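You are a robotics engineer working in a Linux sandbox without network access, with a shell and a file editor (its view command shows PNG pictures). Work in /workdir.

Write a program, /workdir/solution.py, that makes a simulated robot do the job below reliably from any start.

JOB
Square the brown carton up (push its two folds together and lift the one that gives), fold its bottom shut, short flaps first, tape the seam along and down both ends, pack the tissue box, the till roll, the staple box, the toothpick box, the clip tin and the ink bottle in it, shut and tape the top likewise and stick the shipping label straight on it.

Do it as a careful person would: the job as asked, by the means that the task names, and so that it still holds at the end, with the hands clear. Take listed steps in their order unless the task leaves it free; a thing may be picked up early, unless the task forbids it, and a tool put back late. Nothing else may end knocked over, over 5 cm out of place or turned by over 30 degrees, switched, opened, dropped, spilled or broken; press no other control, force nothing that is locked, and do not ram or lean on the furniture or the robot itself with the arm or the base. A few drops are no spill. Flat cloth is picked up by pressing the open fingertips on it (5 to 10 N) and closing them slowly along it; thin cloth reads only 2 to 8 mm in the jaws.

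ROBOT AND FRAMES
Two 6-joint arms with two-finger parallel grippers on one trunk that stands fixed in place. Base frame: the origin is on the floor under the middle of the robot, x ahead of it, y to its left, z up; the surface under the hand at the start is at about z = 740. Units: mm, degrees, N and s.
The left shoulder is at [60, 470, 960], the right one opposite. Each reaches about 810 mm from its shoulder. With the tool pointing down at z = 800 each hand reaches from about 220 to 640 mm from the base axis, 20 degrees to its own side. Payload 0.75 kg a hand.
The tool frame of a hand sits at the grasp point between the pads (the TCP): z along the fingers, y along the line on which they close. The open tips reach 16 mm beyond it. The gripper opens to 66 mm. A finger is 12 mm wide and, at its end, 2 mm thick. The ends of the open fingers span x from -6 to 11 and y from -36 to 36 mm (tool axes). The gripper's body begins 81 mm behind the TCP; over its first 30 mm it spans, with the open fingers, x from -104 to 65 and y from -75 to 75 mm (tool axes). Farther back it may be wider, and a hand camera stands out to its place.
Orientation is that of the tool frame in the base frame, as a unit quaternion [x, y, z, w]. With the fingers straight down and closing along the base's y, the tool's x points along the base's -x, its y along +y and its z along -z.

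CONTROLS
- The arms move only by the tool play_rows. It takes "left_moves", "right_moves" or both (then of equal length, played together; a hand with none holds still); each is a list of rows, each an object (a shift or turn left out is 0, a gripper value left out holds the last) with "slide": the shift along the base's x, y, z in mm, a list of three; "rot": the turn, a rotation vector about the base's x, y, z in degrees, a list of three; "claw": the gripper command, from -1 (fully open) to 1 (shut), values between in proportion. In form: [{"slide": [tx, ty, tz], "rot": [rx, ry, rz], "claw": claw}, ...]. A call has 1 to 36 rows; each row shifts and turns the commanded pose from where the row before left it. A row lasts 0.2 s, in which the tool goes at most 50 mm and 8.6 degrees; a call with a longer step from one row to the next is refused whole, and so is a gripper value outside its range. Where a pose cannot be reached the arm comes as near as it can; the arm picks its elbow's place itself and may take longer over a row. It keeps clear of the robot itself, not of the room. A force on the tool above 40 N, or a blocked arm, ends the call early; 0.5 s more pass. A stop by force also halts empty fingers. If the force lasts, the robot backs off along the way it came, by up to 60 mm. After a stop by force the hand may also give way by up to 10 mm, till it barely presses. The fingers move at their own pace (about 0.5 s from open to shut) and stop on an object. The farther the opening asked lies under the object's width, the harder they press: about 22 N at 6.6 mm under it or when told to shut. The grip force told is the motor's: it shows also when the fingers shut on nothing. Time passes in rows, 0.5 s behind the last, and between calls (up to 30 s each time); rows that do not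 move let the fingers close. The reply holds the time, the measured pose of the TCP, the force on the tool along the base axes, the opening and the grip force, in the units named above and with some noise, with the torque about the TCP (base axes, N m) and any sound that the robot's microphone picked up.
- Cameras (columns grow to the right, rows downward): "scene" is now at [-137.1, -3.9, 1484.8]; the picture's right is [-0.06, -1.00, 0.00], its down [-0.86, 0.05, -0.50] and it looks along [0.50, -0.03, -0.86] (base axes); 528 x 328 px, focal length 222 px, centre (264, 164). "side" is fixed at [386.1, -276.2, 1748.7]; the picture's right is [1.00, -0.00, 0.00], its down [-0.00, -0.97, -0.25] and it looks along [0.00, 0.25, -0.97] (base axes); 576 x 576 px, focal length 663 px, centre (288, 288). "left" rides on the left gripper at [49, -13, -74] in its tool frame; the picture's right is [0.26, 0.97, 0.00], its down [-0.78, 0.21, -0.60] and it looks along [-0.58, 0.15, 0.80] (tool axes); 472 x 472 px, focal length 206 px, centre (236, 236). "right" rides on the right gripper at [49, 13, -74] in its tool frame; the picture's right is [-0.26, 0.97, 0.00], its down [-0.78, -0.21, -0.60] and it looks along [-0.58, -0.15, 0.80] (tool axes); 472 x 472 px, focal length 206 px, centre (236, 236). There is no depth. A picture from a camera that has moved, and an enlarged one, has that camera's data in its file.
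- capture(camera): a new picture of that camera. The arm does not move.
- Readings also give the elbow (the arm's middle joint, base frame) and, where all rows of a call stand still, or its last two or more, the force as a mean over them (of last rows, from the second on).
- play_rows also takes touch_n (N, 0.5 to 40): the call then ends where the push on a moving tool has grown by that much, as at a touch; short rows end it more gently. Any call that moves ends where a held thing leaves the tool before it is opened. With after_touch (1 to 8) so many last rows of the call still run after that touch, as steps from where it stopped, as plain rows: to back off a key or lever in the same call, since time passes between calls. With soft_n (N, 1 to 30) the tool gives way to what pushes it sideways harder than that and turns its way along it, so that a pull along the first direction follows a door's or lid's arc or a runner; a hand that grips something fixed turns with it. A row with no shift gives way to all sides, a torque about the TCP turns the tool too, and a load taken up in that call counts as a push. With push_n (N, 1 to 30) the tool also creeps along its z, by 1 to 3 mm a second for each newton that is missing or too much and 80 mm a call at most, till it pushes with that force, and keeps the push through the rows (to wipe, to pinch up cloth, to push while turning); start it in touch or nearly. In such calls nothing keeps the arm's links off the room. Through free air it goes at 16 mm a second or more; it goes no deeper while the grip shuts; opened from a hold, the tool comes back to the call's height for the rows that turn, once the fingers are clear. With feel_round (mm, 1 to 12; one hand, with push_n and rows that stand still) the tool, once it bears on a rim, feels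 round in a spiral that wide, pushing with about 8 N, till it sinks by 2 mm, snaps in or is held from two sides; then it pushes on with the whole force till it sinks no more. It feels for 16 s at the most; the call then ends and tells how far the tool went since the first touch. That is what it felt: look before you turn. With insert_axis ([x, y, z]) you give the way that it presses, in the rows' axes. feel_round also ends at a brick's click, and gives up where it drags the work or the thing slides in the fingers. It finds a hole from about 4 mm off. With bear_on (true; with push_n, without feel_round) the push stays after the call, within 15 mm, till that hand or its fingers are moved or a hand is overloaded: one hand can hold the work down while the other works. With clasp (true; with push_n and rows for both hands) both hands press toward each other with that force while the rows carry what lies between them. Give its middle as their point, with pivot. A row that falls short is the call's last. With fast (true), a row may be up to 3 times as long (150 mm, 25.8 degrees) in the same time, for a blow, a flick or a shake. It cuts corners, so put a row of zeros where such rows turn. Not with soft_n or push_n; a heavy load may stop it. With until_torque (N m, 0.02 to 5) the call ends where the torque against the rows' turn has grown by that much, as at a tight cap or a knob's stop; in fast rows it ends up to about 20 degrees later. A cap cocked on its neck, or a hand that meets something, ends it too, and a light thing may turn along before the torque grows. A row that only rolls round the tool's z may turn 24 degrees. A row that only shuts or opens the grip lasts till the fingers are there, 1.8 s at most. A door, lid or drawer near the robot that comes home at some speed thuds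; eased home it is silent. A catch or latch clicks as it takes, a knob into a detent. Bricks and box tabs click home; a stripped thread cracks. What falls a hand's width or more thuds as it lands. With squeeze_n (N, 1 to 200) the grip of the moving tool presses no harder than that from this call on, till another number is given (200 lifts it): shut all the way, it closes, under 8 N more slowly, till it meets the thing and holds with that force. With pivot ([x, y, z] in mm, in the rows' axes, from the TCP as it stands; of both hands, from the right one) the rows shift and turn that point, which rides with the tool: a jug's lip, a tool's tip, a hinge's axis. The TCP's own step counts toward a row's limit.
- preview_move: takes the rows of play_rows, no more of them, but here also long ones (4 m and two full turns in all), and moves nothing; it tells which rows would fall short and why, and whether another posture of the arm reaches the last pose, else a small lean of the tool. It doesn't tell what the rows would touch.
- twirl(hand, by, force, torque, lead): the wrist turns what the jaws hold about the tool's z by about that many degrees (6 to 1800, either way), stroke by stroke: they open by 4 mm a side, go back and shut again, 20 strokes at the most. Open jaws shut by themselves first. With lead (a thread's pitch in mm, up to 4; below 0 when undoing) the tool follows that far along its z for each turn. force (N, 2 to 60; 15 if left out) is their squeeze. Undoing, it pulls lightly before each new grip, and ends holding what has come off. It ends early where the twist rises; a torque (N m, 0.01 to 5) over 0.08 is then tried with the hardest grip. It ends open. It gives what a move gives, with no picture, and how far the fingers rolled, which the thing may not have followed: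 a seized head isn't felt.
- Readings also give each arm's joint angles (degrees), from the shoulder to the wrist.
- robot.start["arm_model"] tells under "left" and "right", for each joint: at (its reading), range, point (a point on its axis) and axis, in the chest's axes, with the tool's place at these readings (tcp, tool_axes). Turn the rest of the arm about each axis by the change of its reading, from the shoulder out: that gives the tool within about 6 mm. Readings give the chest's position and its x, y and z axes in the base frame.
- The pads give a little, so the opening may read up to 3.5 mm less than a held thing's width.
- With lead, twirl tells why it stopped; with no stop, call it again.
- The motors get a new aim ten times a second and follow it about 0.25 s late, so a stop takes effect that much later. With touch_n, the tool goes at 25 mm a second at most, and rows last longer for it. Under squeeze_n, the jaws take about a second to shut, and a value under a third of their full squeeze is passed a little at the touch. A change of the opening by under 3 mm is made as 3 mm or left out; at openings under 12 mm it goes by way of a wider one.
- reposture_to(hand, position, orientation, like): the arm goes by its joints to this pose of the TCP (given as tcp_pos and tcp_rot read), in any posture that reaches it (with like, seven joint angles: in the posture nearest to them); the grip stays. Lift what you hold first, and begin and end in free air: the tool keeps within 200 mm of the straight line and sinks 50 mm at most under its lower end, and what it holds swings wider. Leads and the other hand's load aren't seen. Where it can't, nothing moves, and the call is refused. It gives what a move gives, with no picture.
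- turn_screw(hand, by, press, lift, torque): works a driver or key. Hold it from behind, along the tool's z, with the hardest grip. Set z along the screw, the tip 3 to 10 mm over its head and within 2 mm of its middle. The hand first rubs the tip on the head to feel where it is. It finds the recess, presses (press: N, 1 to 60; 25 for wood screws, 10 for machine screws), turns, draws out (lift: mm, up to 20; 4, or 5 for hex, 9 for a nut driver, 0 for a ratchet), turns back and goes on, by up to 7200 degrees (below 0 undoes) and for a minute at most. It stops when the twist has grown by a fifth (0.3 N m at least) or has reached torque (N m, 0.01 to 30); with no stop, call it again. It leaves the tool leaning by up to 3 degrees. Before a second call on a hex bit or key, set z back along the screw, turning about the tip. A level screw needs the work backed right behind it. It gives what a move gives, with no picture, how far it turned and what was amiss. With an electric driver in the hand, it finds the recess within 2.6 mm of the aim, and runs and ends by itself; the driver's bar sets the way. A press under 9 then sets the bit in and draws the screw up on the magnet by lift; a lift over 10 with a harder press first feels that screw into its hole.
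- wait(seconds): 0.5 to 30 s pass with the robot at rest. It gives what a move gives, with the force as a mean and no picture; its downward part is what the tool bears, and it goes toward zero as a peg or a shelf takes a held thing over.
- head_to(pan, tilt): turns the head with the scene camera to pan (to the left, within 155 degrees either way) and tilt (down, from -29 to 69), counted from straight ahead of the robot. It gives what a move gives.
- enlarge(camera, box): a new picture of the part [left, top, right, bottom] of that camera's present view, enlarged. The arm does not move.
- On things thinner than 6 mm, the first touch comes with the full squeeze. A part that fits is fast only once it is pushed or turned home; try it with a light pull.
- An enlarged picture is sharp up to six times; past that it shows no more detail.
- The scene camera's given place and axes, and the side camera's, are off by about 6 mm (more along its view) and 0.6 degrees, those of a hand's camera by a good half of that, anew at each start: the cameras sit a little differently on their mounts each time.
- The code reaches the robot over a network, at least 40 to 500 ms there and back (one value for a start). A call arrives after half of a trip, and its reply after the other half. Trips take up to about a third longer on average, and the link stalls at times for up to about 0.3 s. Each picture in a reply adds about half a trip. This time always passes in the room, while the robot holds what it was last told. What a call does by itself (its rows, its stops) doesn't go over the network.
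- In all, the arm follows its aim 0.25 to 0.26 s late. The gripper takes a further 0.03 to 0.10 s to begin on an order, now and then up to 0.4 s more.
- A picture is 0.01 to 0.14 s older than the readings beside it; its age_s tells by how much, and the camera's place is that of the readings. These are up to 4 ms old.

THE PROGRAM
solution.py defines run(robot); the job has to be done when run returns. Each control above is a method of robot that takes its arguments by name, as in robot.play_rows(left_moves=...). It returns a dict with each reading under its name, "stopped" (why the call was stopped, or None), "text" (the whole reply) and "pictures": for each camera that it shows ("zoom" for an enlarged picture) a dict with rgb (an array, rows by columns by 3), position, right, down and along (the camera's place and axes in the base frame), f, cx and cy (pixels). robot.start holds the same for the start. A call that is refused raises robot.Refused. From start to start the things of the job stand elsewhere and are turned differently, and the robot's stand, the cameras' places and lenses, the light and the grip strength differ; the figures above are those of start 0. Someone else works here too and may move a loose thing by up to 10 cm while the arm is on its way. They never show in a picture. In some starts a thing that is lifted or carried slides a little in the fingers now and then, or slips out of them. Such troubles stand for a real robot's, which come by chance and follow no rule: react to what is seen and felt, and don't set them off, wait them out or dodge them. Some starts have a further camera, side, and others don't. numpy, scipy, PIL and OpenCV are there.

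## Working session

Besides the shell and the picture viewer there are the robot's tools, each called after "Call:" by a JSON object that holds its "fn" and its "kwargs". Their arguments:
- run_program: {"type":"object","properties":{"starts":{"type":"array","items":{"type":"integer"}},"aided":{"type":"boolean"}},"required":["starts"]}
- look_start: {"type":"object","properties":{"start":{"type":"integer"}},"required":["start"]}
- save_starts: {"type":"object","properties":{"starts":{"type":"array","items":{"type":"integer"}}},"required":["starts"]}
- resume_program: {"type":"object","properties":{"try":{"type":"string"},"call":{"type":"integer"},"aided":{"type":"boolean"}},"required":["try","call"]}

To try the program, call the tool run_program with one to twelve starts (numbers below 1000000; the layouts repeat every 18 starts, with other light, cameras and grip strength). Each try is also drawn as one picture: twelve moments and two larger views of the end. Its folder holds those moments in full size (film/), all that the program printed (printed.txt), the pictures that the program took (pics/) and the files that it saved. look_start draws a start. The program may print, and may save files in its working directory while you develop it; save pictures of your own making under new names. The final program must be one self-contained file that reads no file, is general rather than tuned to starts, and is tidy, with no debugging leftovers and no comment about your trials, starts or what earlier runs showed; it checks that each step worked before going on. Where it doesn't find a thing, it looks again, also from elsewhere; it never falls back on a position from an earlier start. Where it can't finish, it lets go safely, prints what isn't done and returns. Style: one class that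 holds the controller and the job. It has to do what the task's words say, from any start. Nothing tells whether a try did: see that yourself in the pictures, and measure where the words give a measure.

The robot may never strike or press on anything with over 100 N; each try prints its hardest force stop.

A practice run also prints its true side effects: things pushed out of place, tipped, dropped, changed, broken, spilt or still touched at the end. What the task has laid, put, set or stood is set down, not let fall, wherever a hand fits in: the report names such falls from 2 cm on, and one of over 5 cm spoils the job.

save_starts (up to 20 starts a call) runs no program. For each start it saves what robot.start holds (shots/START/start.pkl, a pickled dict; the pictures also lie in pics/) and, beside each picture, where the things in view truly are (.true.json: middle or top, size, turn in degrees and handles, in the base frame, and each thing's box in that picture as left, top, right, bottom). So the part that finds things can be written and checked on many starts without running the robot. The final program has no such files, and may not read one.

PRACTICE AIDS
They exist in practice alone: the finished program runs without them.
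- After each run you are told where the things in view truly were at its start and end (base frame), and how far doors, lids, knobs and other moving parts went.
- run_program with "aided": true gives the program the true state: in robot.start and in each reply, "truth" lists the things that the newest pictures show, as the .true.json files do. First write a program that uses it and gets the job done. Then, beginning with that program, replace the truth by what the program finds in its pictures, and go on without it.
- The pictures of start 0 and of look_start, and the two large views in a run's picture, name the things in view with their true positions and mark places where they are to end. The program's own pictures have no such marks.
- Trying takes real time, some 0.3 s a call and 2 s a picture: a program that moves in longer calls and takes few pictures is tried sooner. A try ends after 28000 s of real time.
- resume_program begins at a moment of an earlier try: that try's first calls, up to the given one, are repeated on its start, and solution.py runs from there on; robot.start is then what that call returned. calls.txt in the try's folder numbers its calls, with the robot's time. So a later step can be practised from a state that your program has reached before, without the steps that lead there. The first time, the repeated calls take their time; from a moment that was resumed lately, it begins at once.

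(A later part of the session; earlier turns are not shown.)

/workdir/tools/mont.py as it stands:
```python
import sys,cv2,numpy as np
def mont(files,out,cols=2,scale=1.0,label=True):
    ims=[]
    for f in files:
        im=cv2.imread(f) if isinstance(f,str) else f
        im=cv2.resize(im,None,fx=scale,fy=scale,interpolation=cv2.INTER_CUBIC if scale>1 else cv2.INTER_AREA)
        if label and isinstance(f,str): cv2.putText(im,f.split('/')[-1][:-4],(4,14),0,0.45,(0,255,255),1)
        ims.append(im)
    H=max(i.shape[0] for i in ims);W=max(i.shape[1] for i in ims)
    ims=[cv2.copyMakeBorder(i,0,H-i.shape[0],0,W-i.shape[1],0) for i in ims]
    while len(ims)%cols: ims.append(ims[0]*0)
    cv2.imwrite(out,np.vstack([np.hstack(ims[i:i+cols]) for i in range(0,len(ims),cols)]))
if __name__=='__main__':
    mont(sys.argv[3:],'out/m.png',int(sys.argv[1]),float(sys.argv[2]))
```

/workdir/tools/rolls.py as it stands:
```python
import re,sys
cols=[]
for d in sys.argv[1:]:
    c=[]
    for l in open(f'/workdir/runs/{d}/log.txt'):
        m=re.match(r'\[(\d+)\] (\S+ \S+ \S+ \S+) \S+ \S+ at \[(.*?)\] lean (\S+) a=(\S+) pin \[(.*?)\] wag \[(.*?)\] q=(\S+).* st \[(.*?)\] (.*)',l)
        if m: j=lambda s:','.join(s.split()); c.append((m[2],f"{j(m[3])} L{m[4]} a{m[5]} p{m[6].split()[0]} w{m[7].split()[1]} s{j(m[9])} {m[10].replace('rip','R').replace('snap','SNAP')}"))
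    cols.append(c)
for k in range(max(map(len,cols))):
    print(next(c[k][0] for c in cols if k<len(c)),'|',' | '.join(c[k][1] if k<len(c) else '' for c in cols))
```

Call:
{"fn": "run_program", "kwargs": {"starts": [36,38,39,40,42,43,44,45], "aided": true}}

```text
start 36: the program ran to its end; ended at 442 s after 282 calls; force stops 0; side effects: none; picture: runs/104_start36/film.png
truly, at the start (base frame, mm): brown carton middle [420.0, -77.0, 742.0], turned -102.0 degrees; tissue box middle [375.0, 215.0, 768.0], turned 78.0 degrees; brown carton inside top [376.0, -68.0, 823.0], turned -102.0 degrees; till roll middle [528.0, 184.0, 776.0], turned -12.0 degrees; staple box middle [355.0, 120.0, 761.0], turned 78.0 degrees; toothpick box middle [508.0, 89.0, 763.0], turned 78.0 degrees; clip tin middle [432.0, 104.0, 762.0], turned -12.0 degrees; ink bottle middle [451.0, 199.0, 779.0], turned -12.0 degrees; shipping label middle [474.0, 312.0, 823.0], turned -12.0 degrees; label feeder middle [479.0, 337.0, 785.0], turned -12.0 degrees; goods board middle [458.0, 233.0, 744.0], turned -12.0 degrees; brown carton left bottom flap middle [340.0, -34.0, 748.0], turned to 0.0 degrees (shut 90.0, open 0.0); brown carton front bottom flap middle [331.0, -58.0, 742.0], turned to 0.0 degrees (shut 90.0, open 0.0); brown carton back bottom flap middle [297.0, -214.0, 751.0], turned to 0.0 degrees (shut 90.0, open 0.0); brown carton left wall middle [425.0, -52.0, 748.0], turned to 2.0 degrees (shut 90.0, open 0.0); brown carton back wall middle [386.0, -233.0, 751.0], turned to 178.0 degrees (shut 90.0, open 0.0)
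truly, at the end (base frame, mm): brown carton middle [676.0, 244.0, 929.0], turned 58.0 degrees; tissue box middle [375.0, 215.0, 768.0], turned 78.0 degrees; brown carton inside top [622.0, 278.0, 861.0], turned 58.0 degrees; till roll middle [523.0, 253.0, 776.0], turned 21.0 degrees; staple box middle [355.0, 120.0, 761.0], turned 78.0 degrees; toothpick box middle [566.0, 244.0, 763.0], turned 56.0 degrees; clip tin middle [432.0, 104.0, 762.0], turned -12.0 degrees; ink bottle middle [461.0, 244.0, 764.0], turned -12.0 degrees; shipping label middle [474.0, 312.0, 823.0], turned -12.0 degrees; red tape gun middle [372.0, -462.0, 777.0], turned 5.0 degrees; tape gun board middle [383.0, -467.0, 744.0], turned -85.0 degrees; label feeder middle [479.0, 337.0, 785.0], turned -12.0 degrees; brown carton front bottom flap middle [626.0, 275.0, 902.0], turned to 90.2 degrees (shut 90.0, open 0.0); brown carton right bottom flap middle [656.0, 337.0, 861.0], turned to 89.9 degrees (shut 90.0, open 0.0); brown carton back bottom flap middle [611.0, 289.0, 822.0], turned to 90.2 degrees (shut 90.0, open 0.0)
truly, parts that move: brown carton left bottom flap turns from 90 (shut) to 0 (open) degrees: 0 at the start, -0.5 to 97.6 on the way, 89.9 at the end; brown carton front bottom flap turns from 90 (shut) to 0 (open) degrees: 0 at the start, -2.1 to 90.3 on the way, 90.2 at the end; brown carton back bottom flap turns from 90 (shut) to 0 (open) degrees: 0 at the start, -8.3 to 90.3 on the way, 90.2 at the end; brown carton left wall turns from 90 (shut) to 0 (open) degrees: 2 at the start, 2 to 135 on the way, 88.6 at the end; brown carton back wall turns from 90 (shut) to 0 (open) degrees: 178 at the start, 45 to 178 on the way, 91.4 at the end; brown carton back top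 flap turns from 90 (shut) to 0 (open) degrees: 0 at the start, -0.2 to 3.9 on the way, 3.9 at the end; brown carton left top flap turns from 90 (shut) to 0 (open) degrees: 0 at the start, 0 to 0 on the way, 0 at the end; brown carton front top flap turns from 90 (shut) to 0 (open) degrees: 0 at the start, -2.4 to 0 on the way, -1 at the end

start 38: the program ran to its end; ended at 1182 s after 714 calls; force stops 0; side effects: none; picture: runs/104_start38/film.png
truly, at the start (base frame, mm): tissue box middle [403.0, 194.0, 768.0], turned 1.0 degrees; brown carton inside top [397.0, -146.0, 823.0], turned -102.0 degrees; till roll middle [406.0, 38.0, 776.0], turned -89.0 degrees; staple box middle [306.0, 192.0, 761.0], turned 1.0 degrees; toothpick box middle [309.0, 36.0, 763.0], turned 1.0 degrees; clip tin middle [308.0, 114.0, 762.0], turned -89.0 degrees; ink bottle middle [405.0, 116.0, 779.0], turned -89.0 degrees; shipping label middle [520.0, 118.0, 823.0], turned -89.0 degrees; brown carton left bottom flap middle [361.0, -112.0, 748.0], turned to 0.0 degrees (shut 90.0, open 0.0); brown carton front bottom flap middle [351.0, -136.0, 742.0], turned to 0.0 degrees (shut 90.0, open 0.0); brown carton back bottom flap middle [317.0, -292.0, 751.0], turned to 0.0 degrees (shut 90.0, open 0.0); brown carton left wall middle [446.0, -131.0, 748.0], turned to 2.0 degrees (shut 90.0, open 0.0); brown carton back wall middle [406.0, -312.0, 751.0], turned to 178.0 degrees (shut 90.0, open 0.0); brown carton left top flap middle [531.0, -150.0, 748.0], turned to 0.0 degrees (shut 90.0, open 0.0); brown carton front top flap middle [530.0, -175.0, 742.0], turned to 0.0 degrees (shut 90.0, open 0.0); brown carton back top flap middle [495.0, -331.0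, 751.0], turned to 0.0 degrees (shut 90.0, open 0.0)
truly, at the end (base frame, mm): brown carton middle [442.0, -193.0, 792.0], turned -83.0 degrees; tissue box middle [397.0, -251.0, 767.0], turned -36.0 degrees; brown carton inside top [361.0, -203.0, 748.0], turned -83.0 degrees; till roll middle [392.0, -141.0, 776.0], turned -120.0 degrees; staple box middle [330.0, -160.0, 760.0], turned -41.0 degrees; toothpick box middle [332.0, -160.0, 788.0], turned 140.0 degrees; clip tin middle [394.0, -253.0, 801.0], turned 175.0 degrees; ink bottle middle [309.0, -215.0, 775.0], turned 26.0 degrees; shipping label middle [320.0, -180.0, 845.0], turned -173.0 degrees; red tape gun middle [416.0, -550.0, 777.0], turned 2.0 degrees; tape gun board middle [425.0, -551.0, 744.0], turned -88.0 degrees; brown carton right top flap middle [368.0, -271.0, 839.0], turned to 90.0 degrees (shut 90.0, open 0.0); brown carton right wall middle [373.0, -311.0, 792.0], turned to 88.4 degrees (shut 90.0, open 0.0); brown carton back top flap middle [320.0, -212.0, 843.0], turned to 90.3 degrees (shut 90.0, open 0.0); brown carton front top flap middle [401.0, -198.0, 843.0], turned to 90.2 degrees (shut 90.0, open 0.0); brown carton back wall middle [280.0, -217.0, 792.0], turned to 91.6 degrees (shut 90.0, open 0.0)
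truly, parts that move: brown carton left bottom flap turns from 90 (shut) to 0 (open) degrees: 0 at the start, -0.6 to 97.1 on the way, 89.7 at the end; brown carton front bottom flap turns from 90 (shut) to 0 (open) degrees: 0 at the start, -1.5 to 90.3 on the way, 90 at the end; brown carton back bottom flap turns from 90 (shut) to 0 (open) degrees: 0 at the start, -8.5 to 90.3 on the way, 90 at the end; brown carton left wall turns from 90 (shut) to 0 (open) degrees: 2 at the start, 2 to 135 on the way, 88.4 at the end; brown carton back wall turns from 90 (shut) to 0 (open) degrees: 178 at the start, 45 to 178 on the way, 91.6 at the end; brown carton left top flap turns from 90 (shut) to 0 (open) degrees: 0 at the start, -1.8 to 97.5 on the way, 90 at the end; brown carton front top flap turns from 90 (shut) to 0 (open) degrees: 0 at the start, -8 to 90.3 on the way, 90.2 at the end; brown carton back top flap turns from 90 (shut) to 0 (open) degrees: 0 at the start, 0 to 90.3 on the way, 90.3 at the end

start 39: the program ran to its end; ended at 348 s after 164 calls; force stops 0; side effects: tc carton back is still touched; tc carton front bottom is still touched; picture: runs/104_start39/film.png
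truly, at the start (base frame, mm): brown carton middle [462.0, -32.0, 742.0], turned -90.0 degrees; tissue box middle [451.0, 301.0, 768.0], turned -5.0 degrees; brown carton inside top [417.0, -31.0, 823.0], turned -90.0 degrees; till roll middle [438.0, 145.0, 776.0], turned -95.0 degrees; staple box middle [354.0, 308.0, 761.0], turned -5.0 degrees; toothpick box middle [341.0, 153.0, 763.0], turned -5.0 degrees; clip tin middle [348.0, 231.0, 762.0], turned -95.0 degrees; ink bottle middle [444.0, 223.0, 779.0], turned -95.0 degrees; shipping label middle [559.0, 213.0, 823.0], turned -95.0 degrees; brown carton left bottom flap middle [374.0, -6.0, 748.0], turned to 0.0 degrees (shut 90.0, open 0.0); brown carton front bottom flap middle [370.0, -31.0, 742.0], turned to 0.0 degrees (shut 90.0, open 0.0); brown carton left wall middle [462.0, -6.0, 748.0], turned to 2.0 degrees (shut 90.0, open 0.0); brown carton back bottom flap middle [370.0, -191.0, 751.0], turned to 0.0 degrees (shut 90.0, open 0.0); brown carton back wall middle [462.0, -191.0, 751.0], turned to 178.0 degrees (shut 90.0, open 0.0); brown carton left top flap middle [549.0, -7.0, 748.0], turned to 0.0 degrees (shut 90.0, open 0.0); brown carton front top flap middle [553.0, -32.0, 742.0], turned to 0.0 degrees (shut 90.0, open 0.0)
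truly, at the end (base frame, mm): brown carton middle [268.0, -41.0, 877.0], turned -98.0 degrees; tissue box middle [451.0, 301.0, 768.0], turned -5.0 degrees; brown carton inside top [350.0, -53.0, 919.0], turned -98.0 degrees; till roll middle [438.0, 145.0, 776.0], turned -95.0 degrees; staple box middle [354.0, 308.0, 761.0], turned -5.0 degrees; toothpick box middle [341.0, 153.0, 763.0], turned -5.0 degrees; clip tin middle [348.0, 231.0, 762.0], turned -95.0 degrees; ink bottle middle [444.0, 223.0, 779.0], turned -95.0 degrees; shipping label middle [559.0, 213.0, 823.0], turned -95.0 degrees; brown carton left bottom flap middle [358.0, 11.0, 922.0], turned to 88.0 degrees (shut 90.0, open 0.0); brown carton front bottom flap middle [296.0, -45.0, 958.0], turned to 39.7 degrees (shut 90.0, open 0.0); brown carton right wall middle [333.0, -160.0, 874.0], turned to 88.3 degrees (shut 90.0, open 0.0); brown carton right bottom flap middle [342.0, -121.0, 925.0], turned to 84.3 degrees (shut 90.0, open 0.0); brown carton left wall middle [364.0, 51.0, 874.0], turned to 88.3 degrees (shut 90.0, open 0.0); brown carton back bottom flap middle [425.0, -68.0, 962.0], turned to 10.1 degrees (shut 90.0, open 0.0); brown carton back wall middle [429.0, -68.0, 872.0], turned to 91.7 degrees (shut 90.0, open 0.0)
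truly, parts that move: brown carton left bottom flap turns from 90 (shut) to 0 (open) degrees: 0 at the start, -0.3 to 102.5 on the way, 88 at the end; brown carton front bottom flap turns from 90 (shut) to 0 (open) degrees: 0 at the start, -1.5 to 60.6 on the way, 39.7 at the end; brown carton left wall turns from 90 (shut) to 0 (open) degrees: 2 at the start, 2 to 135 on the way, 88.3 at the end; brown carton back bottom flap turns from 90 (shut) to 0 (open) degrees: 0 at the start, -7.9 to 29.5 on the way, 10.1 at the end; brown carton back wall turns from 90 (shut) to 0 (open) degrees: 178 at the start, 45 to 178 on the way, 91.7 at the end; brown carton left top flap turns from 90 (shut) to 0 (open) degrees: 0 at the start, 0 to 0 on the way, 0 at the end; brown carton front top flap turns from 90 (shut) to 0 (open) degrees: 0 at the start, 0 to 0 on the way, -0 at the end; brown carton right bottom flap turns from 90 (shut) to 0 (open) degrees: -0 at the start, -0 to 106.3 on the way, 84.3 at the end

start 40: the program ran to its end; ended at 98 s after 49 calls; force stops 0; side effects: none; picture: runs/104_start40/film.png
truly, at the start (base frame, mm): tissue box middle [396.0, 194.0, 768.0], turned 96.0 degrees; brown carton inside top [474.0, -75.0, 823.0], turned -77.0 degrees; till roll middle [551.0, 209.0, 776.0], turned 6.0 degrees; staple box middle [406.0, 97.0, 761.0], turned 96.0 degrees; toothpick box middle [561.0, 113.0, 763.0], turned 96.0 degrees; clip tin middle [483.0, 105.0, 762.0], turned 6.0 degrees; ink bottle middle [474.0, 201.0, 779.0], turned 6.0 degrees; shipping label middle [462.0, 316.0, 823.0], turned 6.0 degrees; goods board middle [470.0, 236.0, 744.0], turned 6.0 degrees; label feeder middle [459.0, 341.0, 785.0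], turned 6.0 degrees; brown carton left bottom flap middle [426.0, -60.0, 748.0], turned to 0.0 degrees (shut 90.0, open 0.0); brown carton front bottom flap middle [428.0, -85.0, 742.0], turned to 0.0 degrees (shut 90.0, open 0.0); brown carton back bottom flap middle [463.0, -241.0, 751.0], turned to 0.0 degrees (shut 90.0, open 0.0); brown carton left wall middle [512.0, -41.0, 748.0], turned to 2.0 degrees (shut 90.0, open 0.0); brown carton left top flap middle [597.0, -22.0, 748.0], turned to 0.0 degrees (shut 90.0, open 0.0); brown carton back wall middle [552.0, -221.0, 751.0], turned to 178.0 degrees (shut 90.0, open 0.0)
truly, at the end (base frame, mm): brown carton middle [517.0, -65.0, 742.0], turned -77.0 degrees; tissue box middle [396.0, 194.0, 768.0], turned 96.0 degrees; brown carton inside top [474.0, -75.0, 823.0], turned -77.0 degrees; till roll middle [551.0, 209.0, 776.0], turned 6.0 degrees; staple box middle [406.0, 97.0, 761.0], turned 96.0 degrees; toothpick box middle [561.0, 113.0, 763.0], turned 96.0 degrees; clip tin middle [483.0, 105.0, 762.0], turned 6.0 degrees; ink bottle middle [474.0, 201.0, 779.0], turned 6.0 degrees; shipping label middle [462.0, 316.0, 823.0], turned 6.0 degrees; label feeder middle [459.0, 341.0, 785.0], turned 6.0 degrees; red tape gun middle [585.0, -449.0, 777.0], turned 4.0 degrees; tape gun board middle [586.0, -453.0, 744.0], turned -86.0 degrees; brown carton right bottom flap middle [472.0, -265.0, 745.0], turned to -0.0 degrees (shut 90.0, open 0.0)
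truly, parts that move: brown carton left bottom flap turns from 90 (shut) to 0 (open) degrees: 0 at the start, 0 to 0 on the way, 0 at the end; brown carton front bottom flap turns from 90 (shut) to 0 (open) degrees: 0 at the start, 0 to 0 on the way, 0 at the end; brown carton back bottom flap turns from 90 (shut) to 0 (open) degrees: 0 at the start, 0 to 0 on the way, 0 at the end; brown carton left wall turns from 90 (shut) to 0 (open) degrees: 2 at the start, 2 to 2 on the way, 2 at the end; brown carton left top flap turns from 90 (shut) to 0 (open) degrees: 0 at the start, 0 to 0 on the way, 0 at the end; brown carton back wall turns from 90 (shut) to 0 (open) degrees: 178 at the start, 178 to 178 on the way, 178 at the end; brown carton right bottom flap turns from 90 (shut) to 0 (open) degrees: -0 at the start, -0 to -0 on the way, -0 at the end; brown carton front top flap turns from 90 (shut) to 0 (open) degrees: 0 at the start, 0 to 0 on the way, 0 at the end

start 42: the program ran to its end; ended at 451 s after 297 calls; force stops 0; side effects: none; picture: runs/104_start42/film.png
truly, at the start (base frame, mm): brown carton middle [451.0, -121.0, 742.0], turned -82.0 degrees; tissue box middle [427.0, 228.0, 768.0], turned 2.0 degrees; brown carton inside top [407.0, -127.0, 823.0], turned -82.0 degrees; till roll middle [433.0, 73.0, 776.0], turned -88.0 degrees; staple box middle [330.0, 225.0, 761.0], turned 2.0 degrees; toothpick box middle [336.0, 69.0, 763.0], turned 2.0 degrees; clip tin middle [333.0, 147.0, 762.0], turned -88.0 degrees; ink bottle middle [430.0, 150.0, 779.0], turned -88.0 degrees; shipping label middle [545.0, 155.0, 823.0], turned -88.0 degrees; goods board middle [465.0, 152.0, 744.0], turned -88.0 degrees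; brown carton back bottom flap middle [383.0, -292.0, 751.0], turned to 0.0 degrees (shut 90.0, open 0.0); brown carton front bottom flap middle [361.0, -133.0, 742.0], turned to 0.0 degrees (shut 90.0, open 0.0); brown carton left bottom flap middle [361.0, -108.0, 748.0], turned to 0.0 degrees (shut 90.0, open 0.0); brown carton back wall middle [473.0, -279.0, 751.0], turned to 178.0 degrees (shut 90.0, open 0.0); label feeder middle [571.0, 156.0, 785.0], turned -88.0 degrees; brown carton left wall middle [448.0, -96.0, 748.0], turned to 2.0 degrees (shut 90.0, open 0.0)
truly, at the end (base frame, mm): brown carton middle [547.0, -33.0, 948.0], turned 12.0 degrees; tissue box middle [427.0, 228.0, 768.0], turned 2.0 degrees; brown carton inside top [530.0, 48.0, 905.0], turned 12.0 degrees; till roll middle [460.0, 129.0, 776.0], turned -151.0 degrees; staple box middle [330.0, 225.0, 761.0], turned 2.0 degrees; toothpick box middle [336.0, 69.0, 763.0], turned 2.0 degrees; clip tin middle [333.0, 147.0, 762.0], turned -88.0 degrees; ink bottle middle [434.0, 163.0, 779.0], turned -90.0 degrees; shipping label middle [545.0, 155.0, 823.0], turned -88.0 degrees; red tape gun middle [426.0, -485.0, 777.0], turned 0.0 degrees; tape gun board middle [438.0, -490.0, 744.0], turned -91.0 degrees
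truly, parts that move: brown carton back bottom flap turns from 90 (shut) to 0 (open) degrees: 0 at the start, -8.3 to 90.3 on the way, 90.2 at the end; brown carton front bottom flap turns from 90 (shut) to 0 (open) degrees: 0 at the start, -1.5 to 90.3 on the way, 90.2 at the end; brown carton left bottom flap turns from 90 (shut) to 0 (open) degrees: 0 at the start, 0 to 99.2 on the way, 89.9 at the end; brown carton back wall turns from 90 (shut) to 0 (open) degrees: 178 at the start, 45 to 178 on the way, 91.2 at the end; brown carton left wall turns from 90 (shut) to 0 (open) degrees: 2 at the start, 2 to 135 on the way, 88.9 at the end; brown carton right bottom flap turns from 90 (shut) to 0 (open) degrees: -0 at the start, -0 to 103.8 on the way, 89.9 at the end; brown carton left top flap turns from 90 (shut) to 0 (open) degrees: 0 at the start, 0 to 0 on the way, 0 at the end; brown carton front top flap turns from 90 (shut) to 0 (open) degrees: 0 at the start, -1.5 to 0.9 on the way, 0.8 at the end

start 43: the program ran to its end; ended at 599 s after 381 calls; force stops 0; side effects: none; picture: runs/104_start43/film.png
truly, at the start (base frame, mm): brown carton middle [503.0, -136.0, 742.0], turned -98.0 degrees; tissue box middle [421.0, 195.0, 768.0], turned 68.0 degrees; brown carton inside top [458.0, -129.0, 823.0], turned -98.0 degrees; till roll middle [565.0, 136.0, 776.0], turned -22.0 degrees; staple box middle [384.0, 105.0, 761.0], turned 68.0 degrees; toothpick box middle [529.0, 46.0, 763.0], turned 68.0 degrees; clip tin middle [456.0, 76.0, 762.0], turned -22.0 degrees; ink bottle middle [493.0, 166.0, 779.0], turned -22.0 degrees; shipping label middle [536.0, 272.0, 823.0], turned -22.0 degrees; brown carton left bottom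 flap middle [419.0, -99.0, 748.0], turned to 0.0 degrees (shut 90.0, open 0.0); brown carton front bottom flap middle [412.0, -123.0, 742.0], turned to 0.0 degrees (shut 90.0, open 0.0); brown carton back bottom flap middle [390.0, -282.0, 751.0], turned to 0.0 degrees (shut 90.0, open 0.0); brown carton left wall middle [506.0, -111.0, 748.0], turned to 2.0 degrees (shut 90.0, open 0.0); goods board middle [506.0, 198.0, 744.0], turned -22.0 degrees; brown carton back wall middle [481.0, -294.0, 751.0], turned to 178.0 degrees (shut 90.0, open 0.0); label feeder middle [546.0, 296.0, 785.0], turned -22.0 degrees
truly, at the end (base frame, mm): brown carton middle [523.0, -310.0, 782.0], turned -96.0 degrees; tissue box middle [421.0, 195.0, 768.0], turned 68.0 degrees; brown carton inside top [431.0, -299.0, 795.0], turned -96.0 degrees; till roll middle [565.0, 136.0, 776.0], turned -22.0 degrees; staple box middle [384.0, 105.0, 761.0], turned 68.0 degrees; toothpick box middle [529.0, 47.0, 763.0], turned 68.0 degrees; clip tin middle [456.0, 76.0, 762.0], turned -22.0 degrees; ink bottle middle [493.0, 166.0, 779.0], turned -22.0 degrees; shipping label middle [536.0, 272.0, 823.0], turned -22.0 degrees; brown carton right top flap middle [497.0, -415.0, 901.0], turned to -1.3 degrees (shut 90.0, open 0.0); brown carton back top flap middle [446.0, -301.0, 953.0], turned to 0.1 degrees (shut 90.0, open 0.0); brown carton right wall middle [445.0, -409.0, 831.0], turned to 89.7 degrees (shut 90.0, open 0.0); brown carton back wall middle [392.0, -295.0, 880.0], turned to 90.3 degrees (shut 90.0, open 0.0); red tape gun middle [451.0, -512.0, 777.0], turned -10.0 degrees; tape gun board middle [466.0, -519.0, 744.0], turned -100.0 degrees; brown carton back bottom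 flap middle [364.0, -292.0, 799.0], turned to 38.6 degrees (shut 90.0, open 0.0)
truly, parts that move: brown carton left bottom flap turns from 90 (shut) to 0 (open) degrees: 0 at the start, -0.9 to 98.5 on the way, 87.5 at the end; brown carton front bottom flap turns from 90 (shut) to 0 (open) degrees: 0 at the start, -1.5 to 90.3 on the way, 53.7 at the end; brown carton back bottom flap turns from 90 (shut) to 0 (open) degrees: 0 at the start, -8.5 to 38.6 on the way, 38.6 at the end; brown carton left wall turns from 90 (shut) to 0 (open) degrees: 2 at the start, 2 to 135 on the way, 89.7 at the end; brown carton back wall turns from 90 (shut) to 0 (open) degrees: 178 at the start, 45 to 178 on the way, 90.3 at the end; brown carton right bottom flap turns from 90 (shut) to 0 (open) degrees: -0 at the start, -0 to 104.9 on the way, 87.3 at the end; brown carton left top flap turns from 90 (shut) to 0 (open) degrees: 0 at the start, 0 to 1.3 on the way, 1.3 at the end; brown carton front top flap turns from 90 (shut) to 0 (open) degrees: 0 at the start, -8.6 to 8.7 on the way, 0.7 at the end

start 44: the program ran to its end; ended at 322 s after 187 calls; force stops 0; side effects: tc carton right is still touched; tc carton front bottom is still touched; picture: runs/104_start44/film.png
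truly, at the start (base frame, mm): brown carton middle [491.0, -125.0, 742.0], turned -94.0 degrees; tissue box middle [524.0, 239.0, 768.0], turned -23.0 degrees; brown carton inside top [447.0, -123.0, 823.0], turned -94.0 degrees; till roll middle [465.0, 95.0, 776.0], turned -113.0 degrees; staple box middle [435.0, 276.0, 761.0], turned -23.0 degrees; toothpick box middle [375.0, 132.0, 763.0], turned -23.0 degrees; clip tin middle [405.0, 204.0, 762.0], turned -113.0 degrees; ink bottle middle [495.0, 167.0, 779.0], turned -113.0 degrees; shipping label middle [601.0, 123.0, 823.0], turned -113.0 degrees; brown carton left bottom flap middle [406.0, -95.0, 748.0], turned to 0.0 degrees (shut 90.0, open 0.0); brown carton front bottom flap middle [400.0, -120.0, 742.0], turned to 0.0 degrees (shut 90.0, open 0.0); brown carton left wall middle [493.0, -100.0, 748.0], turned to 2.0 degrees (shut 90.0, open 0.0); brown carton back bottom flap middle [390.0, -279.0, 751.0], turned to 0.0 degrees (shut 90.0, open 0.0); brown carton back wall middle [481.0, -285.0, 751.0], turned to 178.0 degrees (shut 90.0, open 0.0); brown carton left top flap middle [580.0, -106.0, 748.0], turned to 0.0 degrees (shut 90.0, open 0.0); brown carton front top flap middle [582.0, -131.0, 742.0], turned to 0.0 degrees (shut 90.0, open 0.0)
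truly, at the end (base frame, mm): brown carton middle [278.0, -114.0, 878.0], turned -107.0 degrees; tissue box middle [526.0, 242.0, 768.0], turned -23.0 degrees; brown carton inside top [357.0, -139.0, 919.0], turned -107.0 degrees; till roll middle [465.0, 99.0, 776.0], turned -113.0 degrees; staple box middle [437.0, 280.0, 761.0], turned -23.0 degrees; toothpick box middle [376.0, 137.0, 763.0], turned -23.0 degrees; clip tin middle [406.0, 208.0, 762.0], turned -113.0 degrees; ink bottle middle [496.0, 171.0, 779.0], turned -113.0 degrees; shipping label middle [602.0, 126.0, 823.0], turned -113.0 degrees; brown carton left bottom flap middle [376.0, -77.0, 924.0], turned to 87.2 degrees (shut 90.0, open 0.0); brown carton right bottom flap middle [338.0, -205.0, 926.0], turned to 83.8 degrees (shut 90.0, open 0.0); brown carton front bottom flap middle [303.0, -122.0, 961.0], turned to 34.7 degrees (shut 90.0, open 0.0); brown carton right wall middle [323.0, -242.0, 874.0], turned to 88.7 degrees (shut 90.0, open 0.0); brown carton back bottom flap middle [427.0, -165.0, 962.0], turned to 13.1 degrees (shut 90.0, open 0.0); brown carton left wall middle [387.0, -38.0, 875.0], turned to 88.7 degrees (shut 90.0, open 0.0); brown carton back wall middle [433.0, -166.0, 871.0], turned to 91.3 degrees (shut 90.0, open 0.0)
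truly, parts that move: brown carton left bottom flap turns from 90 (shut) to 0 (open) degrees: 0 at the start, -0.6 to 101.6 on the way, 87.2 at the end; brown carton front bottom flap turns from 90 (shut) to 0 (open) degrees: 0 at the start, -1.6 to 59.9 on the way, 34.7 at the end; brown carton left wall turns from 90 (shut) to 0 (open) degrees: 2 at the start, 2 to 135 on the way, 88.7 at the end; brown carton back bottom flap turns from 90 (shut) to 0 (open) degrees: 0 at the start, -7.4 to 33.2 on the way, 13.1 at the end; brown carton back wall turns from 90 (shut) to 0 (open) degrees: 178 at the start, 45 to 178 on the way, 91.3 at the end; brown carton left top flap turns from 90 (shut) to 0 (open) degrees: 0 at the start, 0 to 0 on the way, 0 at the end; brown carton front top flap turns from 90 (shut) to 0 (open) degrees: 0 at the start, 0 to 0 on the way, 0 at the end; brown carton right bottom flap turns from 90 (shut) to 0 (open) degrees: -0 at the start, -0 to 105.6 on the way, 83.8 at the end

start 45: the program ran to its end; ended at 1262 s after 798 calls; force stops 0; side effects: none; picture: runs/104_start45/film.png
truly, at the start (base frame, mm): brown carton middle [448.0, -75.0, 742.0], turned -72.0 degrees; tissue box middle [557.0, 157.0, 768.0], turned -172.0 degrees; brown carton inside top [406.0, -89.0, 823.0], turned -72.0 degrees; till roll middle [536.0, 312.0, 776.0], turned 98.0 degrees; staple box middle [653.0, 170.0, 761.0], turned -172.0 degrees; toothpick box middle [632.0, 325.0, 763.0], turned -172.0 degrees; clip tin middle [642.0, 247.0, 762.0], turned 98.0 degrees; ink bottle middle [546.0, 235.0, 779.0], turned 98.0 degrees; shipping label middle [432.0, 219.0, 823.0], turned 98.0 degrees; brown carton left bottom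 flap middle [357.0, -79.0, 748.0], turned to 0.0 degrees (shut 90.0, open 0.0); brown carton front bottom flap middle [362.0, -104.0, 742.0], turned to 0.0 degrees (shut 90.0, open 0.0); brown carton left wall middle [440.0, -51.0, 748.0], turned to 2.0 degrees (shut 90.0, open 0.0); brown carton back bottom flap middle [412.0, -256.0, 751.0], turned to 0.0 degrees (shut 90.0, open 0.0); brown carton back wall middle [499.0, -227.0, 751.0], turned to 178.0 degrees (shut 90.0, open 0.0); brown carton left top flap middle [523.0, -24.0, 748.0], turned to 0.0 degrees (shut 90.0, open 0.0); brown carton front top flap middle [535.0, -46.0, 742.0], turned to 0.0 degrees (shut 90.0, open 0.0)
truly, at the end (base frame, mm): brown carton middle [569.0, 110.0, 800.0], turned -16.0 degrees; tissue box middle [615.0, 54.0, 772.0], turned 11.0 degrees; brown carton inside top [546.0, 33.0, 752.0], turned -16.0 degrees; till roll middle [531.0, 92.0, 783.0], turned 51.0 degrees; staple box middle [535.0, 48.0, 765.0], turned 18.0 degrees; toothpick box middle [545.0, 45.0, 792.0], turned -177.0 degrees; clip tin middle [592.0, -42.0, 772.0], turned 6.0 degrees; ink bottle middle [572.0, 87.0, 782.0], turned -92.0 degrees; shipping label middle [432.0, 219.0, 823.0], turned 98.0 degrees; red tape gun middle [410.0, -473.0, 777.0], turned -2.0 degrees; tape gun board middle [423.0, -476.0, 744.0], turned -92.0 degrees; label feeder middle [407.0, 216.0, 785.0], turned 98.0 degrees
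truly, parts that move: brown carton left bottom flap turns from 90 (shut) to 0 (open) degrees: 0 at the start, -0.8 to 99.9 on the way, 89.7 at the end; brown carton front bottom flap turns from 90 (shut) to 0 (open) degrees: 0 at the start, -1.5 to 90.3 on the way, 90 at the end; brown carton left wall turns from 90 (shut) to 0 (open) degrees: 2 at the start, 2 to 135 on the way, 88.4 at the end; brown carton back bottom flap turns from 90 (shut) to 0 (open) degrees: 0 at the start, -7.6 to 90.3 on the way, 89.9 at the end; brown carton back wall turns from 90 (shut) to 0 (open) degrees: 178 at the start, 45 to 178 on the way, 91.6 at the end; brown carton left top flap turns from 90 (shut) to 0 (open) degrees: 0 at the start, -2.4 to 100.4 on the way, 89.9 at the end; brown carton front top flap turns from 90 (shut) to 0 (open) degrees: 0 at the start, -8.6 to 90.3 on the way, 90.2 at the end; brown carton back top flap turns from 90 (shut) to 0 (open) degrees: 0 at the start, -0.3 to 90.3 on the way, 90.2 at the end
```

```bash
cd /workdir; cat > l.sh <<'E'
#!/bin/bash
# l.sh RUN [tail]
grep -v "^\[[0-9]*\] -\?[0-9.]* [0-9]* -\?[0-9]* [0-9]* " /workdir/runs/$1/log.txt | grep -v "^\[[45][0-9]\] .* moved" | sed 's/  */ /g; s/\[ /[/g; s/ TRUE.*//; s/CHECKPOINT/CK/' | cut -c1-200 | tail -${2:-100}
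E
chmod +x l.sh; for s in 36 42 45; do echo == $s; ./l.sh 104_start$s 14; done; cat out/dry.txt | cut -c1-220
```

```text
== 36
CK 155 tape t=268
[167] grip right 21.8 33.2
[170] grasp at [296 106 -26] lean 1 a=-11 pin [2 -1 3] wag [0 -1] q=0.55
[172] grasp at [299 115 -17] lean 1 a=-13 pin [3 -1 3] wag [-2 1] q=0.49
[174] grasp at [298 112 -14] lean 1 a=-19 pin [7 0 2] wag [-1 0] q=0.51
[176] grasp at [304 113 -14] lean 0 a=-23 pin [5 0 1] wag [-1 1] q=0.52
[178] grasp at [311 113 -14] lean -1 a=-29 pin [5 0 1] wag [-2 3] q=0.49
[179] box U [365 -199 -75 88 85 91 53 89] q=0.57x2 off [3 0 0 0] err [-2 1 0 0 -6 1 0 -1] dz -1
[182] grasp at [120 -11 71] lean 23 a=-36 pin [-11 -2 -3] wag [0 0] q=0.66
[184] grasp at [-142 8 74] lean 20 a=-36 pin [-14 -2 -2] wag [0 0] q=0.66
[189] grasp at [-137 -2 -48] lean 3 a=-36 pin [-15 -2 -1] wag [0 0] q=0.68
[261] grasp at [275 -187 -45] lean -1 a=-21 pin [-11 -1 -4] wag [-1 0] q=0.68
[269] tape gun [368 -460 6] q=0.60 moved 9 err [-4 2 1] z 748 tilt 0
CRASH RuntimeError('the carton is not to be seen') [('tape', 1634), ('find_box', 1982), ('find_box', 1120)]
== 42
CK 165 tape t=276
[180] grip right 21.8 33.3
[183] grasp at [302 157 -50] lean 1 a=-18 pin [-9 -3 2] wag [0 0] q=0.63
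[185] grasp at [305 177 -41] lean -1 a=-18 pin [-12 -4 1] wag [0 1] q=0.55
[187] grasp at [304 193 -28] lean -1 a=-19 pin [-13 -4 1] wag [0 1] q=0.63
[189] grasp at [299 193 -27] lean -1 a=-24 pin [-12 -2 0] wag [1 0] q=0.70
[191] grasp at [302 192 -27] lean -1 a=-30 pin [-12 -3 0] wag [0 1] q=0.63
[192] box U [369 -206 -78 89 87 91 53 89] q=0.62x2 off [0 0 0 0] err [-2 -3 0 0 -4 1 -1 -1] dz -1
[197] grasp at [138 -3 81] lean 21 a=-34 pin [-14 -1 0] wag [-1 0] q=0.67
[199] grasp at [-137 9 75] lean 20 a=-34 pin [-14 -1 2] wag [-1 0] q=0.67
[204] grasp at [-138 -2 -47] lean 3 a=-34 pin [-14 -1 2] wag [0 0] q=0.69
[276] grasp at [288 -174 -52] lean -1 a=-19 pin [-15 0 1] wag [-1 0] q=0.68
[284] tape gun [420 -486 0] q=0.58 moved 11 err [-6 -1 0] z 748 tilt 0
CRASH RuntimeError('the carton is not to be seen') [('tape', 1634), ('find_box', 1982), ('find_box', 1120)]
== 45
[671] box U [378 -217 -83 91 85 91 89 89] q=0.71 off [-7 -13 -7 -1] err [2 0 0 0 -4 1 0 -1] dz -0
CK 671 tape t=1081
[681] grip right 21.8 28.6
[684] grasp at [270 201 54] lean 0 a=1 pin [1 1 4] wag [0 0] q=0.50
[686] grasp at [280 203 56] lean -2 a=-3 pin [1 0 4] wag [0 3] q=0.53
[688] grasp at [279 204 57] lean -3 a=-8 pin [0 -3 4] wag [1 3] q=0.52
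[690] grasp at [276 202 57] lean -3 a=-14 pin [1 -6 3] wag [0 3] q=0.51
[692] grasp at [265 205 49] lean -1 a=-21 pin [-6 -8 -2] wag [1 1] q=0.57
[693] box U [378 -217 -83 91 89 92 53 88] q=0.66x2 off [0 0 0 0] err [1 0 0 0 -1 2 0 -2] dz 0
[696] grasp at [135 -8 76] lean 21 a=-24 pin [-12 -5 4] wag [-1 0] q=0.67
[701] grasp at [-140 11 74] lean 20 a=-24 pin [-13 -4 4] wag [-1 0] q=0.70
[706] grasp at [-137 1 -44] lean 3 a=-24 pin [-13 -2 4] wag [-1 0] q=0.69
[778] grasp at [284 -132 14] lean -1 a=-13 pin [-15 -2 4] wag [-2 1] q=0.70
CRASH RuntimeError('the carton is not to be seen') [('tape', 1634), ('find_box', 1982), ('find_box', 1120)]
0 pack() | l sl 14 cl 12 goods b | r sl 6 cl 12 goods b arms 328  r:sta l:too r:too l:tis r:tis r:cli l:til r:til l:ink r:ink
1 pack() | l sl 18 cl 12 goods b | r sl 5 cl 12 goods b arms 329  l:sta r:sta r:too l:tis r:tis l:cli r:cli r:til l:ink r:ink
2 pack() | l sl 20 cl 12 goods b | r sl 10 cl 12 goods b arms 330  l:sta r:sta r:too l:tis r:tis r:cli r:til r:ink
3 pack() | l sl 27 cl 12 goods b | r sl 12 cl 24 trunk arms 360  l:sta r:sta l:too r:too l:tis r:tis l:cli r:cli l:til r:til l:ink r:ink
4 pack() | l sl 14 cl 12 goods b | r sl 5 cl 12 goods b arms 355  r:sta l:too r:too l:tis r:tis l:cli r:cli l:til r:til l:ink r:ink
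5 pack() | l sl 9 cl 12 goods b | r sl 12 cl 35 trunk arms 316  l:sta r:sta l:too r:too l:tis r:tis l:cli r:cli l:til r:til l:ink r:ink
6 pack() | l sl 14 cl 12 goods b | r sl 9 cl 12 goods b arms 306  l:sta r:sta r:too l:tis r:tis r:cli r:til l:ink r:ink
7 pack() | l sl 5 cl 12 goods b | r sl 9 cl 12 goods b arms 344  r:sta l:too r:too l:tis r:tis r:cli l:til r:til l:ink r:ink
8 pack() | l sl 15 cl 12 goods b | r sl 13 cl 60 trunk arms 384  l:sta r:sta l:too r:too l:tis r:tis l:cli r:cli l:til r:til l:ink r:ink
9 pack() | l sl 7 cl 11 label | r sl 14 cl 50 goods b arms 400  l:sta r:sta l:too r:too l:tis r:tis l:cli r:cli l:til r:til l:ink r:ink
10 pack() | l sl 17 cl 12 goods b | r sl 5 cl 12 goods b arms 312  l:sta r:sta r:too l:tis r:tis r:cli r:til l:ink r:ink
11 pack() | l sl 3 cl 5 label | r sl 12 cl 26 label arms 350  l:cli l:tis l:sta r:sta l:too r:too r:tis r:cli l:til r:til l:ink r:ink
12 pack() | l sl 16 cl 12 goods b | r sl 13 cl 12 goods b arms 345  l:sta r:sta r:too l:tis r:tis r:cli r:til l:ink r:ink
13 b.pack() FAIL the goods do not stay in the fingers ['pack']  l:cli SW:sta l:sta r:sta l:too r:too l:ink l:til SW:tis l:ink l:til l:til l:til l:til l:til l:til l:til l:til l:til l:til l:til l:til l:til l:til l:t
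14 pack() | l sl 21 cl 11 goods b | r sl 9 cl 12 goods b arms 359  l:sta r:sta r:too l:tis r:tis l:cli r:cli l:til r:til l:ink r:ink
15 pack() | l sl 20 cl 12 goods b | r sl 14 cl 57 goods b arms 391  l:sta r:sta l:too r:too l:tis r:tis l:cli r:cli l:til r:til l:ink r:ink
16 pack() | l sl 11 cl 12 goods b | r sl 13 cl 46 label arms 350  l:sta r:sta l:too r:too l:tis r:tis l:cli r:cli l:til r:til l:ink r:ink
17 pack() | l sl 19 cl 12 goods b | r sl 10 cl 12 goods b arms 306  l:sta r:sta r:too l:tis r:tis r:cli r:til l:ink r:ink
```

```bash
cd /workdir && for s in 39 40 43 44; do echo == $s; ./l.sh 104_start$s 32; done
```

```text
== 39
views 21 flat [461.3 -35.6 -90.8]
CK 57 square_up t=104
[68] box L [332 -114 -89 1 0 0 0 0] q=0.59 off [8 -1 1 -1] err [0 -3 -1 -1 0 0 0 0] dz -1
prise 0.5 True ground 3.0
[97] th=135 span=148 | l e=[2 0 3] r=1 f=[-3 -2 5] op=24 | r e=[1 0 1] r=1 f=[5 -4 8] op=24
[108] box L [387 -126 -90 78 0 0 0 0] q=0.72x4 off [-6 -1 -1 0] err [-2 -4 -1 0 0 0 0 0] dz -0
[114] grip right 3.2 23.8
[118] box U [387 -136 -76 76 -1 0 2 0] q=0.71x2 off [7 -1 -1 -2] err [1 -4 -1 0 -1 0 1 0] dz -1
CK 118 shut t=244
[124] grip right 2.5 23.9
[128] box U [388 -135 -70 85 -2 1 1 22] q=0.68 off [8 0 5 -5] err [0 -4 0 0 -1 1 0 0] dz -1
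[133] grip right 2.5 24.3
[137] box U [375 -134 -73 87 -2 24 1 22] q=0.69 off [-5 1 2 -3] err [0 -4 -1 0 -1 1 1 0] dz -1
[146] box U [373 -126 -73 88 -1 107 -1 93] q=0.70 off [-2 9 0 0] err [-1 -4 -1 0 0 1 0 1] dz -1
[152] grip left 2.5 23.7
 [159] STOP stopped in row 4 (left hand): the held thing left the tool; the commanded pose is now the measured one
CRASH RuntimeError('the carton is not to be seen') [('shut', 1455), ('find_box', 1982), ('find_box', 1120)]
== 40
CRASH RuntimeError('the cameras do not show the flat carton well enough') [('get_bearings', 1876), ('calibrate', 1010), ('adjust', 2030), ('adjust', 1015)]
== 43
[171] grip right 2.4 26.8
[175] box U [404 -200 -68 84 -1 0 0 22] q=0.69 off [9 0 7 -6] err [0 3 0 0 1 0 -1 0] dz -1
[180] grip right 2.5 27.3
[184] box U [389 -198 -72 86 -1 24 0 22] q=0.66 off [-6 2 3 -4] err [1 3 0 0 0 1 0 0] dz -1
[187] box U [389 -198 -72 86 -1 24 -1 22] q=0.64 off [0 0 0 -4] err [1 3 0 0 0 1 0 0] dz -1
[192] box U [388 -194 -71 88 -1 105 -2 96] q=0.67 off [0 4 1 2] err [0 3 0 0 1 2 0 1] dz -1
[196] grip left 2.4 27.3
[204] box U [334 -222 -84 90 92 92 85 90] q=0.43x2 off [-55 -28 -14 2] err [-2 3 1 -1 58 0 66 6] dz 0
CK 204 tape t=325
[219] grip right 21.7 27.6
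[222] grasp at [297 289 -49] lean 1 a=-11 pin [-9 -4 2] wag [0 0] q=0.64
[224] grasp at [293 305 -40] lean 0 a=-11 pin [-11 -5 2] wag [0 1] q=0.57
[226] grasp at [293 307 -37] lean 0 a=-16 pin [-11 -5 0] wag [0 0] q=0.56
[228] grasp at [298 310 -36] lean -1 a=-21 pin [-12 -6 0] wag [0 2] q=0.59
[230] grasp at [293 309 -36] lean -0 a=-26 pin [-10 -5 -1] wag [1 1] q=0.57
[231] box U [338 -221 -85 91 93 92 43 89] q=0.55x2 off [4 1 -1 1] err [1 3 0 0 3 2 26 -1] dz 1
[235] grasp at [144 -37 81] lean 19 a=-37 pin [-14 -6 2] wag [-1 2] q=0.54
[239] grasp at [-145 4 77] lean 21 a=-39 pin [-16 -4 2] wag [-1 0] q=0.68
[244] grasp at [-137 5 -48] lean 3 a=-38 pin [-17 -4 2] wag [0 1] q=0.68
[320] grasp at [317 -106 -51] lean -1 a=-19 pin [-17 -2 3] wag [-1 0] q=0.69
[328] tape gun [451 -507 -9] q=0.57 moved 15 err [0 5 1] z 748 tilt 0
[334] box U [378 -166 -107 92 87 92 89 94] q=0.51x8 off [40 55 -22 1] err [-2 5 0 2 37 4 72 4] dz -1
tape 0 001010101010000000099999999999990100010000000000111
tape -1 22200121
tape 1 34321122
CK 341 turn_over t=505
[348] box U [378 -168 -107 91 89 92 90 94] q=0.47 off [0 -2 0 -2] err [-3 3 0 0 38 5 0 7] dz -1
[355] box L [415 -167 -105 90 0 0 0 0] q=0.63x2 off [-5 -1 2 0] err [-1 3 1 0 0 1 1 0] dz -0
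[362] grip right 3.4 26.5
[369] box U [454 -288 -99 95 6 1 -3 4] q=0.50x14 off [34 -13 -4 4] err [33 -6 -3 4 5 3 -4 3] dz -52
CK 369 pack t=560
CRASH RuntimeError('the carton is not to be seen') [('pack', 1778), ('find_box', 1982), ('find_box', 1120)]
== 44
views 21 flat [490.5 -124.9 -93.8]
CK 56 square_up t=84
prise 0.5 False ground 2.2
[90] box L [384 -153 -87 3 0 0 0 0] q=0.70x4 off [-1 5 0 1] err [0 0 0 0 0 0 0 0] dz -0
prise 2 True ground 2.4
[121] th=135 span=147 | l e=[1 -3 -5] r=1 f=[4 1 3] op=24 | r e=[0 0 4] r=0 f=[2 -4 7] op=24
[132] box L [397 -162 -86 77 0 0 0 0] q=0.70x4 off [-2 3 0 -1] err [-1 0 0 0 0 0 0 0] dz 0
[137] grip right 3.2 33.2
[141] box U [384 -190 -76 67 0 0 2 0] q=0.67x2 off [-1 10 -1 -10] err [2 0 0 0 0 0 1 0] dz -1
CK 141 shut t=237
[146] grip right 2.3 32.9
[150] box U [393 -199 -67 82 -2 0 2 22] q=0.64 off [8 1 8 -8] err [1 0 0 0 0 0 1 0] dz -1
[155] grip right 2.3 33.3
[159] box U [378 -199 -72 86 -2 24 0 22] q=0.64 off [-7 1 3 -4] err [1 0 0 0 0 1 0 1] dz -1
[162] box U [379 -199 -73 86 -2 24 0 23] q=0.62 off [0 0 0 -4] err [1 0 0 0 0 1 1 2] dz -1
[168] box U [377 -195 -73 88 -1 105 -2 98] q=0.68 off [-1 4 0 1] err [-1 0 0 0 0 2 -1 -1] dz -1
[175] grip left 2.3 32.8
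CRASH RuntimeError('the carton is not to be seen') [('shut', 1455), ('find_box', 1982), ('find_box', 1120)]
```

```bash
cd /workdir && python3 tools/rolls.py 104_start36 104_start42 104_start45 | awk 'NR>=26 && NR<=40 || NR>=62' | cut -c1-200; ls runs/104_start38/pics | tail -3; python3 tools/mont.py 4 0.7 $(ls runs/104_start36/pics/*zoom.png | sort -V | tail -12 | head -8) $(ls runs/104_start44/pics/*zoom.png | sort -V | tail -5 | head -2) $(ls runs/104_start39/pics/*zoom.png | sort -V | tail -5 | head -2)
```

```text
120.5 0 -12 80 | 119,-1,-10 L82 a-36 p-15 w0 s0,-2,-6  | 117,-4,-8 L82 a-33 p-19 w-1 s0,-1,-3  | 117,-2,-9 L82 a-38 p-19 w0 s0,-3,-6 
120.5 0 -12 80 | 117,1,-15 L80 a-35 p-16 w3 s0,-2,-7 R | 118,0,-11 L81 a-33 p-18 w1 s0,-1,-4 R | 116,1,-16 L80 a-37 p-19 w3 s0,-3,-6 R
120.5 0 -24 80 | 117,1,-25 L81 a-35 p-16 w3 s0,-2,-7 R | 117,0,-22 L81 a-33 p-19 w1 s0,-1,-6 R | 116,3,-28 L81 a-37 p-19 w3 s0,-5,-6 
120.5 0 -35 80 | 115,2,-33 L81 a-35 p-16 w3 s0,-3,-8  | 116,0,-36 L81 a-32 p-19 w2 s0,0,-7 R | 116,4,-39 L80 a-36 p-19 w5 s0,-6,-6 R
120.5 0 -45 80 | 116,-1,-49 L80 a-34 p-16 w4 s0,0,-8 R | 118,3,-49 L81 a-32 p-18 w2 s0,-1,-6  | 117,0,-47 L81 a-36 p-17 w5 s0,-4,-6 
120.5 0 -45 65 | 117,2,-48 L66 a-34 p-14 w5 s0,-1,-7  | 116,4,-48 L65 a-31 p-17 w4 s0,-2,-7  | 120,1,-47 L66 a-36 p-15 w6 s0,-4,-5 
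120.5 0 -45 52 | 119,4,-46 L53 a-33 p-13 w6 s0,-2,-7  | 116,4,-46 L54 a-31 p-16 w5 s0,-4,-6  | 116,1,-42 L55 a-37 p-15 w5 s0,-6,-5 
120.5 0 -45 45 | 115,1,-42 L48 a-34 p-13 w5 s0,-4,-7  | 117,3,-46 L47 a-31 p-16 w5 s0,-5,-5  | 120,5,-44 L46 a-36 p-14 w7 s0,-8,-6 
120.5 0 -45 38 | 119,3,-44 L39 a-34 p-13 w5 s0,-5,-8 SNAP | 123,5,-48 L38 a-31 p-15 w6 s0,-6,-5 SNAP | 118,0,-44 L41 a-37 p-14 w6 s0,-9,-6 SNAP
-128 0 -44 3 |  |  | -127,1,-47 L3 a-24 p-13 w0 s0,-1,2 
-120.5 0 -44 3 |  |  | -123,8,-43 L4 a-24 p-14 w-6 s0,-3,0 R
-120.5 0 -44 3 |  |  | -123,5,-43 L3 a-24 p-15 w-6 s0,-5,-1 
-120.5 0 -24 3 |  |  | -122,-1,-24 L2 a-24 p-15 w-6 s0,-5,-1 R
-120.5 0 -4 3 |  |  | -123,-2,-2 L3 a-24 p-15 w-7 s0,-4,-2 R
-126 0 -2 3 |  |  | -132,-5,-9 L4 a-24 p-16 w-1 s1,-1,1 
120.5 0 -24 80 |  |  | 116,2,-26 L80 a-25 p-20 w3 s0,-4,-4 
120.5 0 -35 80 |  |  | 117,1,-39 L79 a-24 p-19 w5 s0,-3,-4 R
120.5 0 -45 80 |  |  | 119,3,-49 L80 a-23 p-18 w6 s0,-3,-4 
120.5 0 -45 65 |  |  | 122,3,-46 L66 a-23 p-15 w7 s0,-4,-4 SNAP, R, SNAP, R
120.5 0 -45 52 |  |  | 119,2,-41 L55 a-23 p-16 w6 s0,-6,-4 
120.5 0 -45 45 |  |  | 120,4,-43 L46 a-23 p-15 w7 s0,-7,-5 
120.5 0 -45 38 |  |  | 120,3,-41 L40 a-23 p-14 w6 s0,-10,-6 SNAP
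749_right.png
771_zoom.json
771_zoom.png
```

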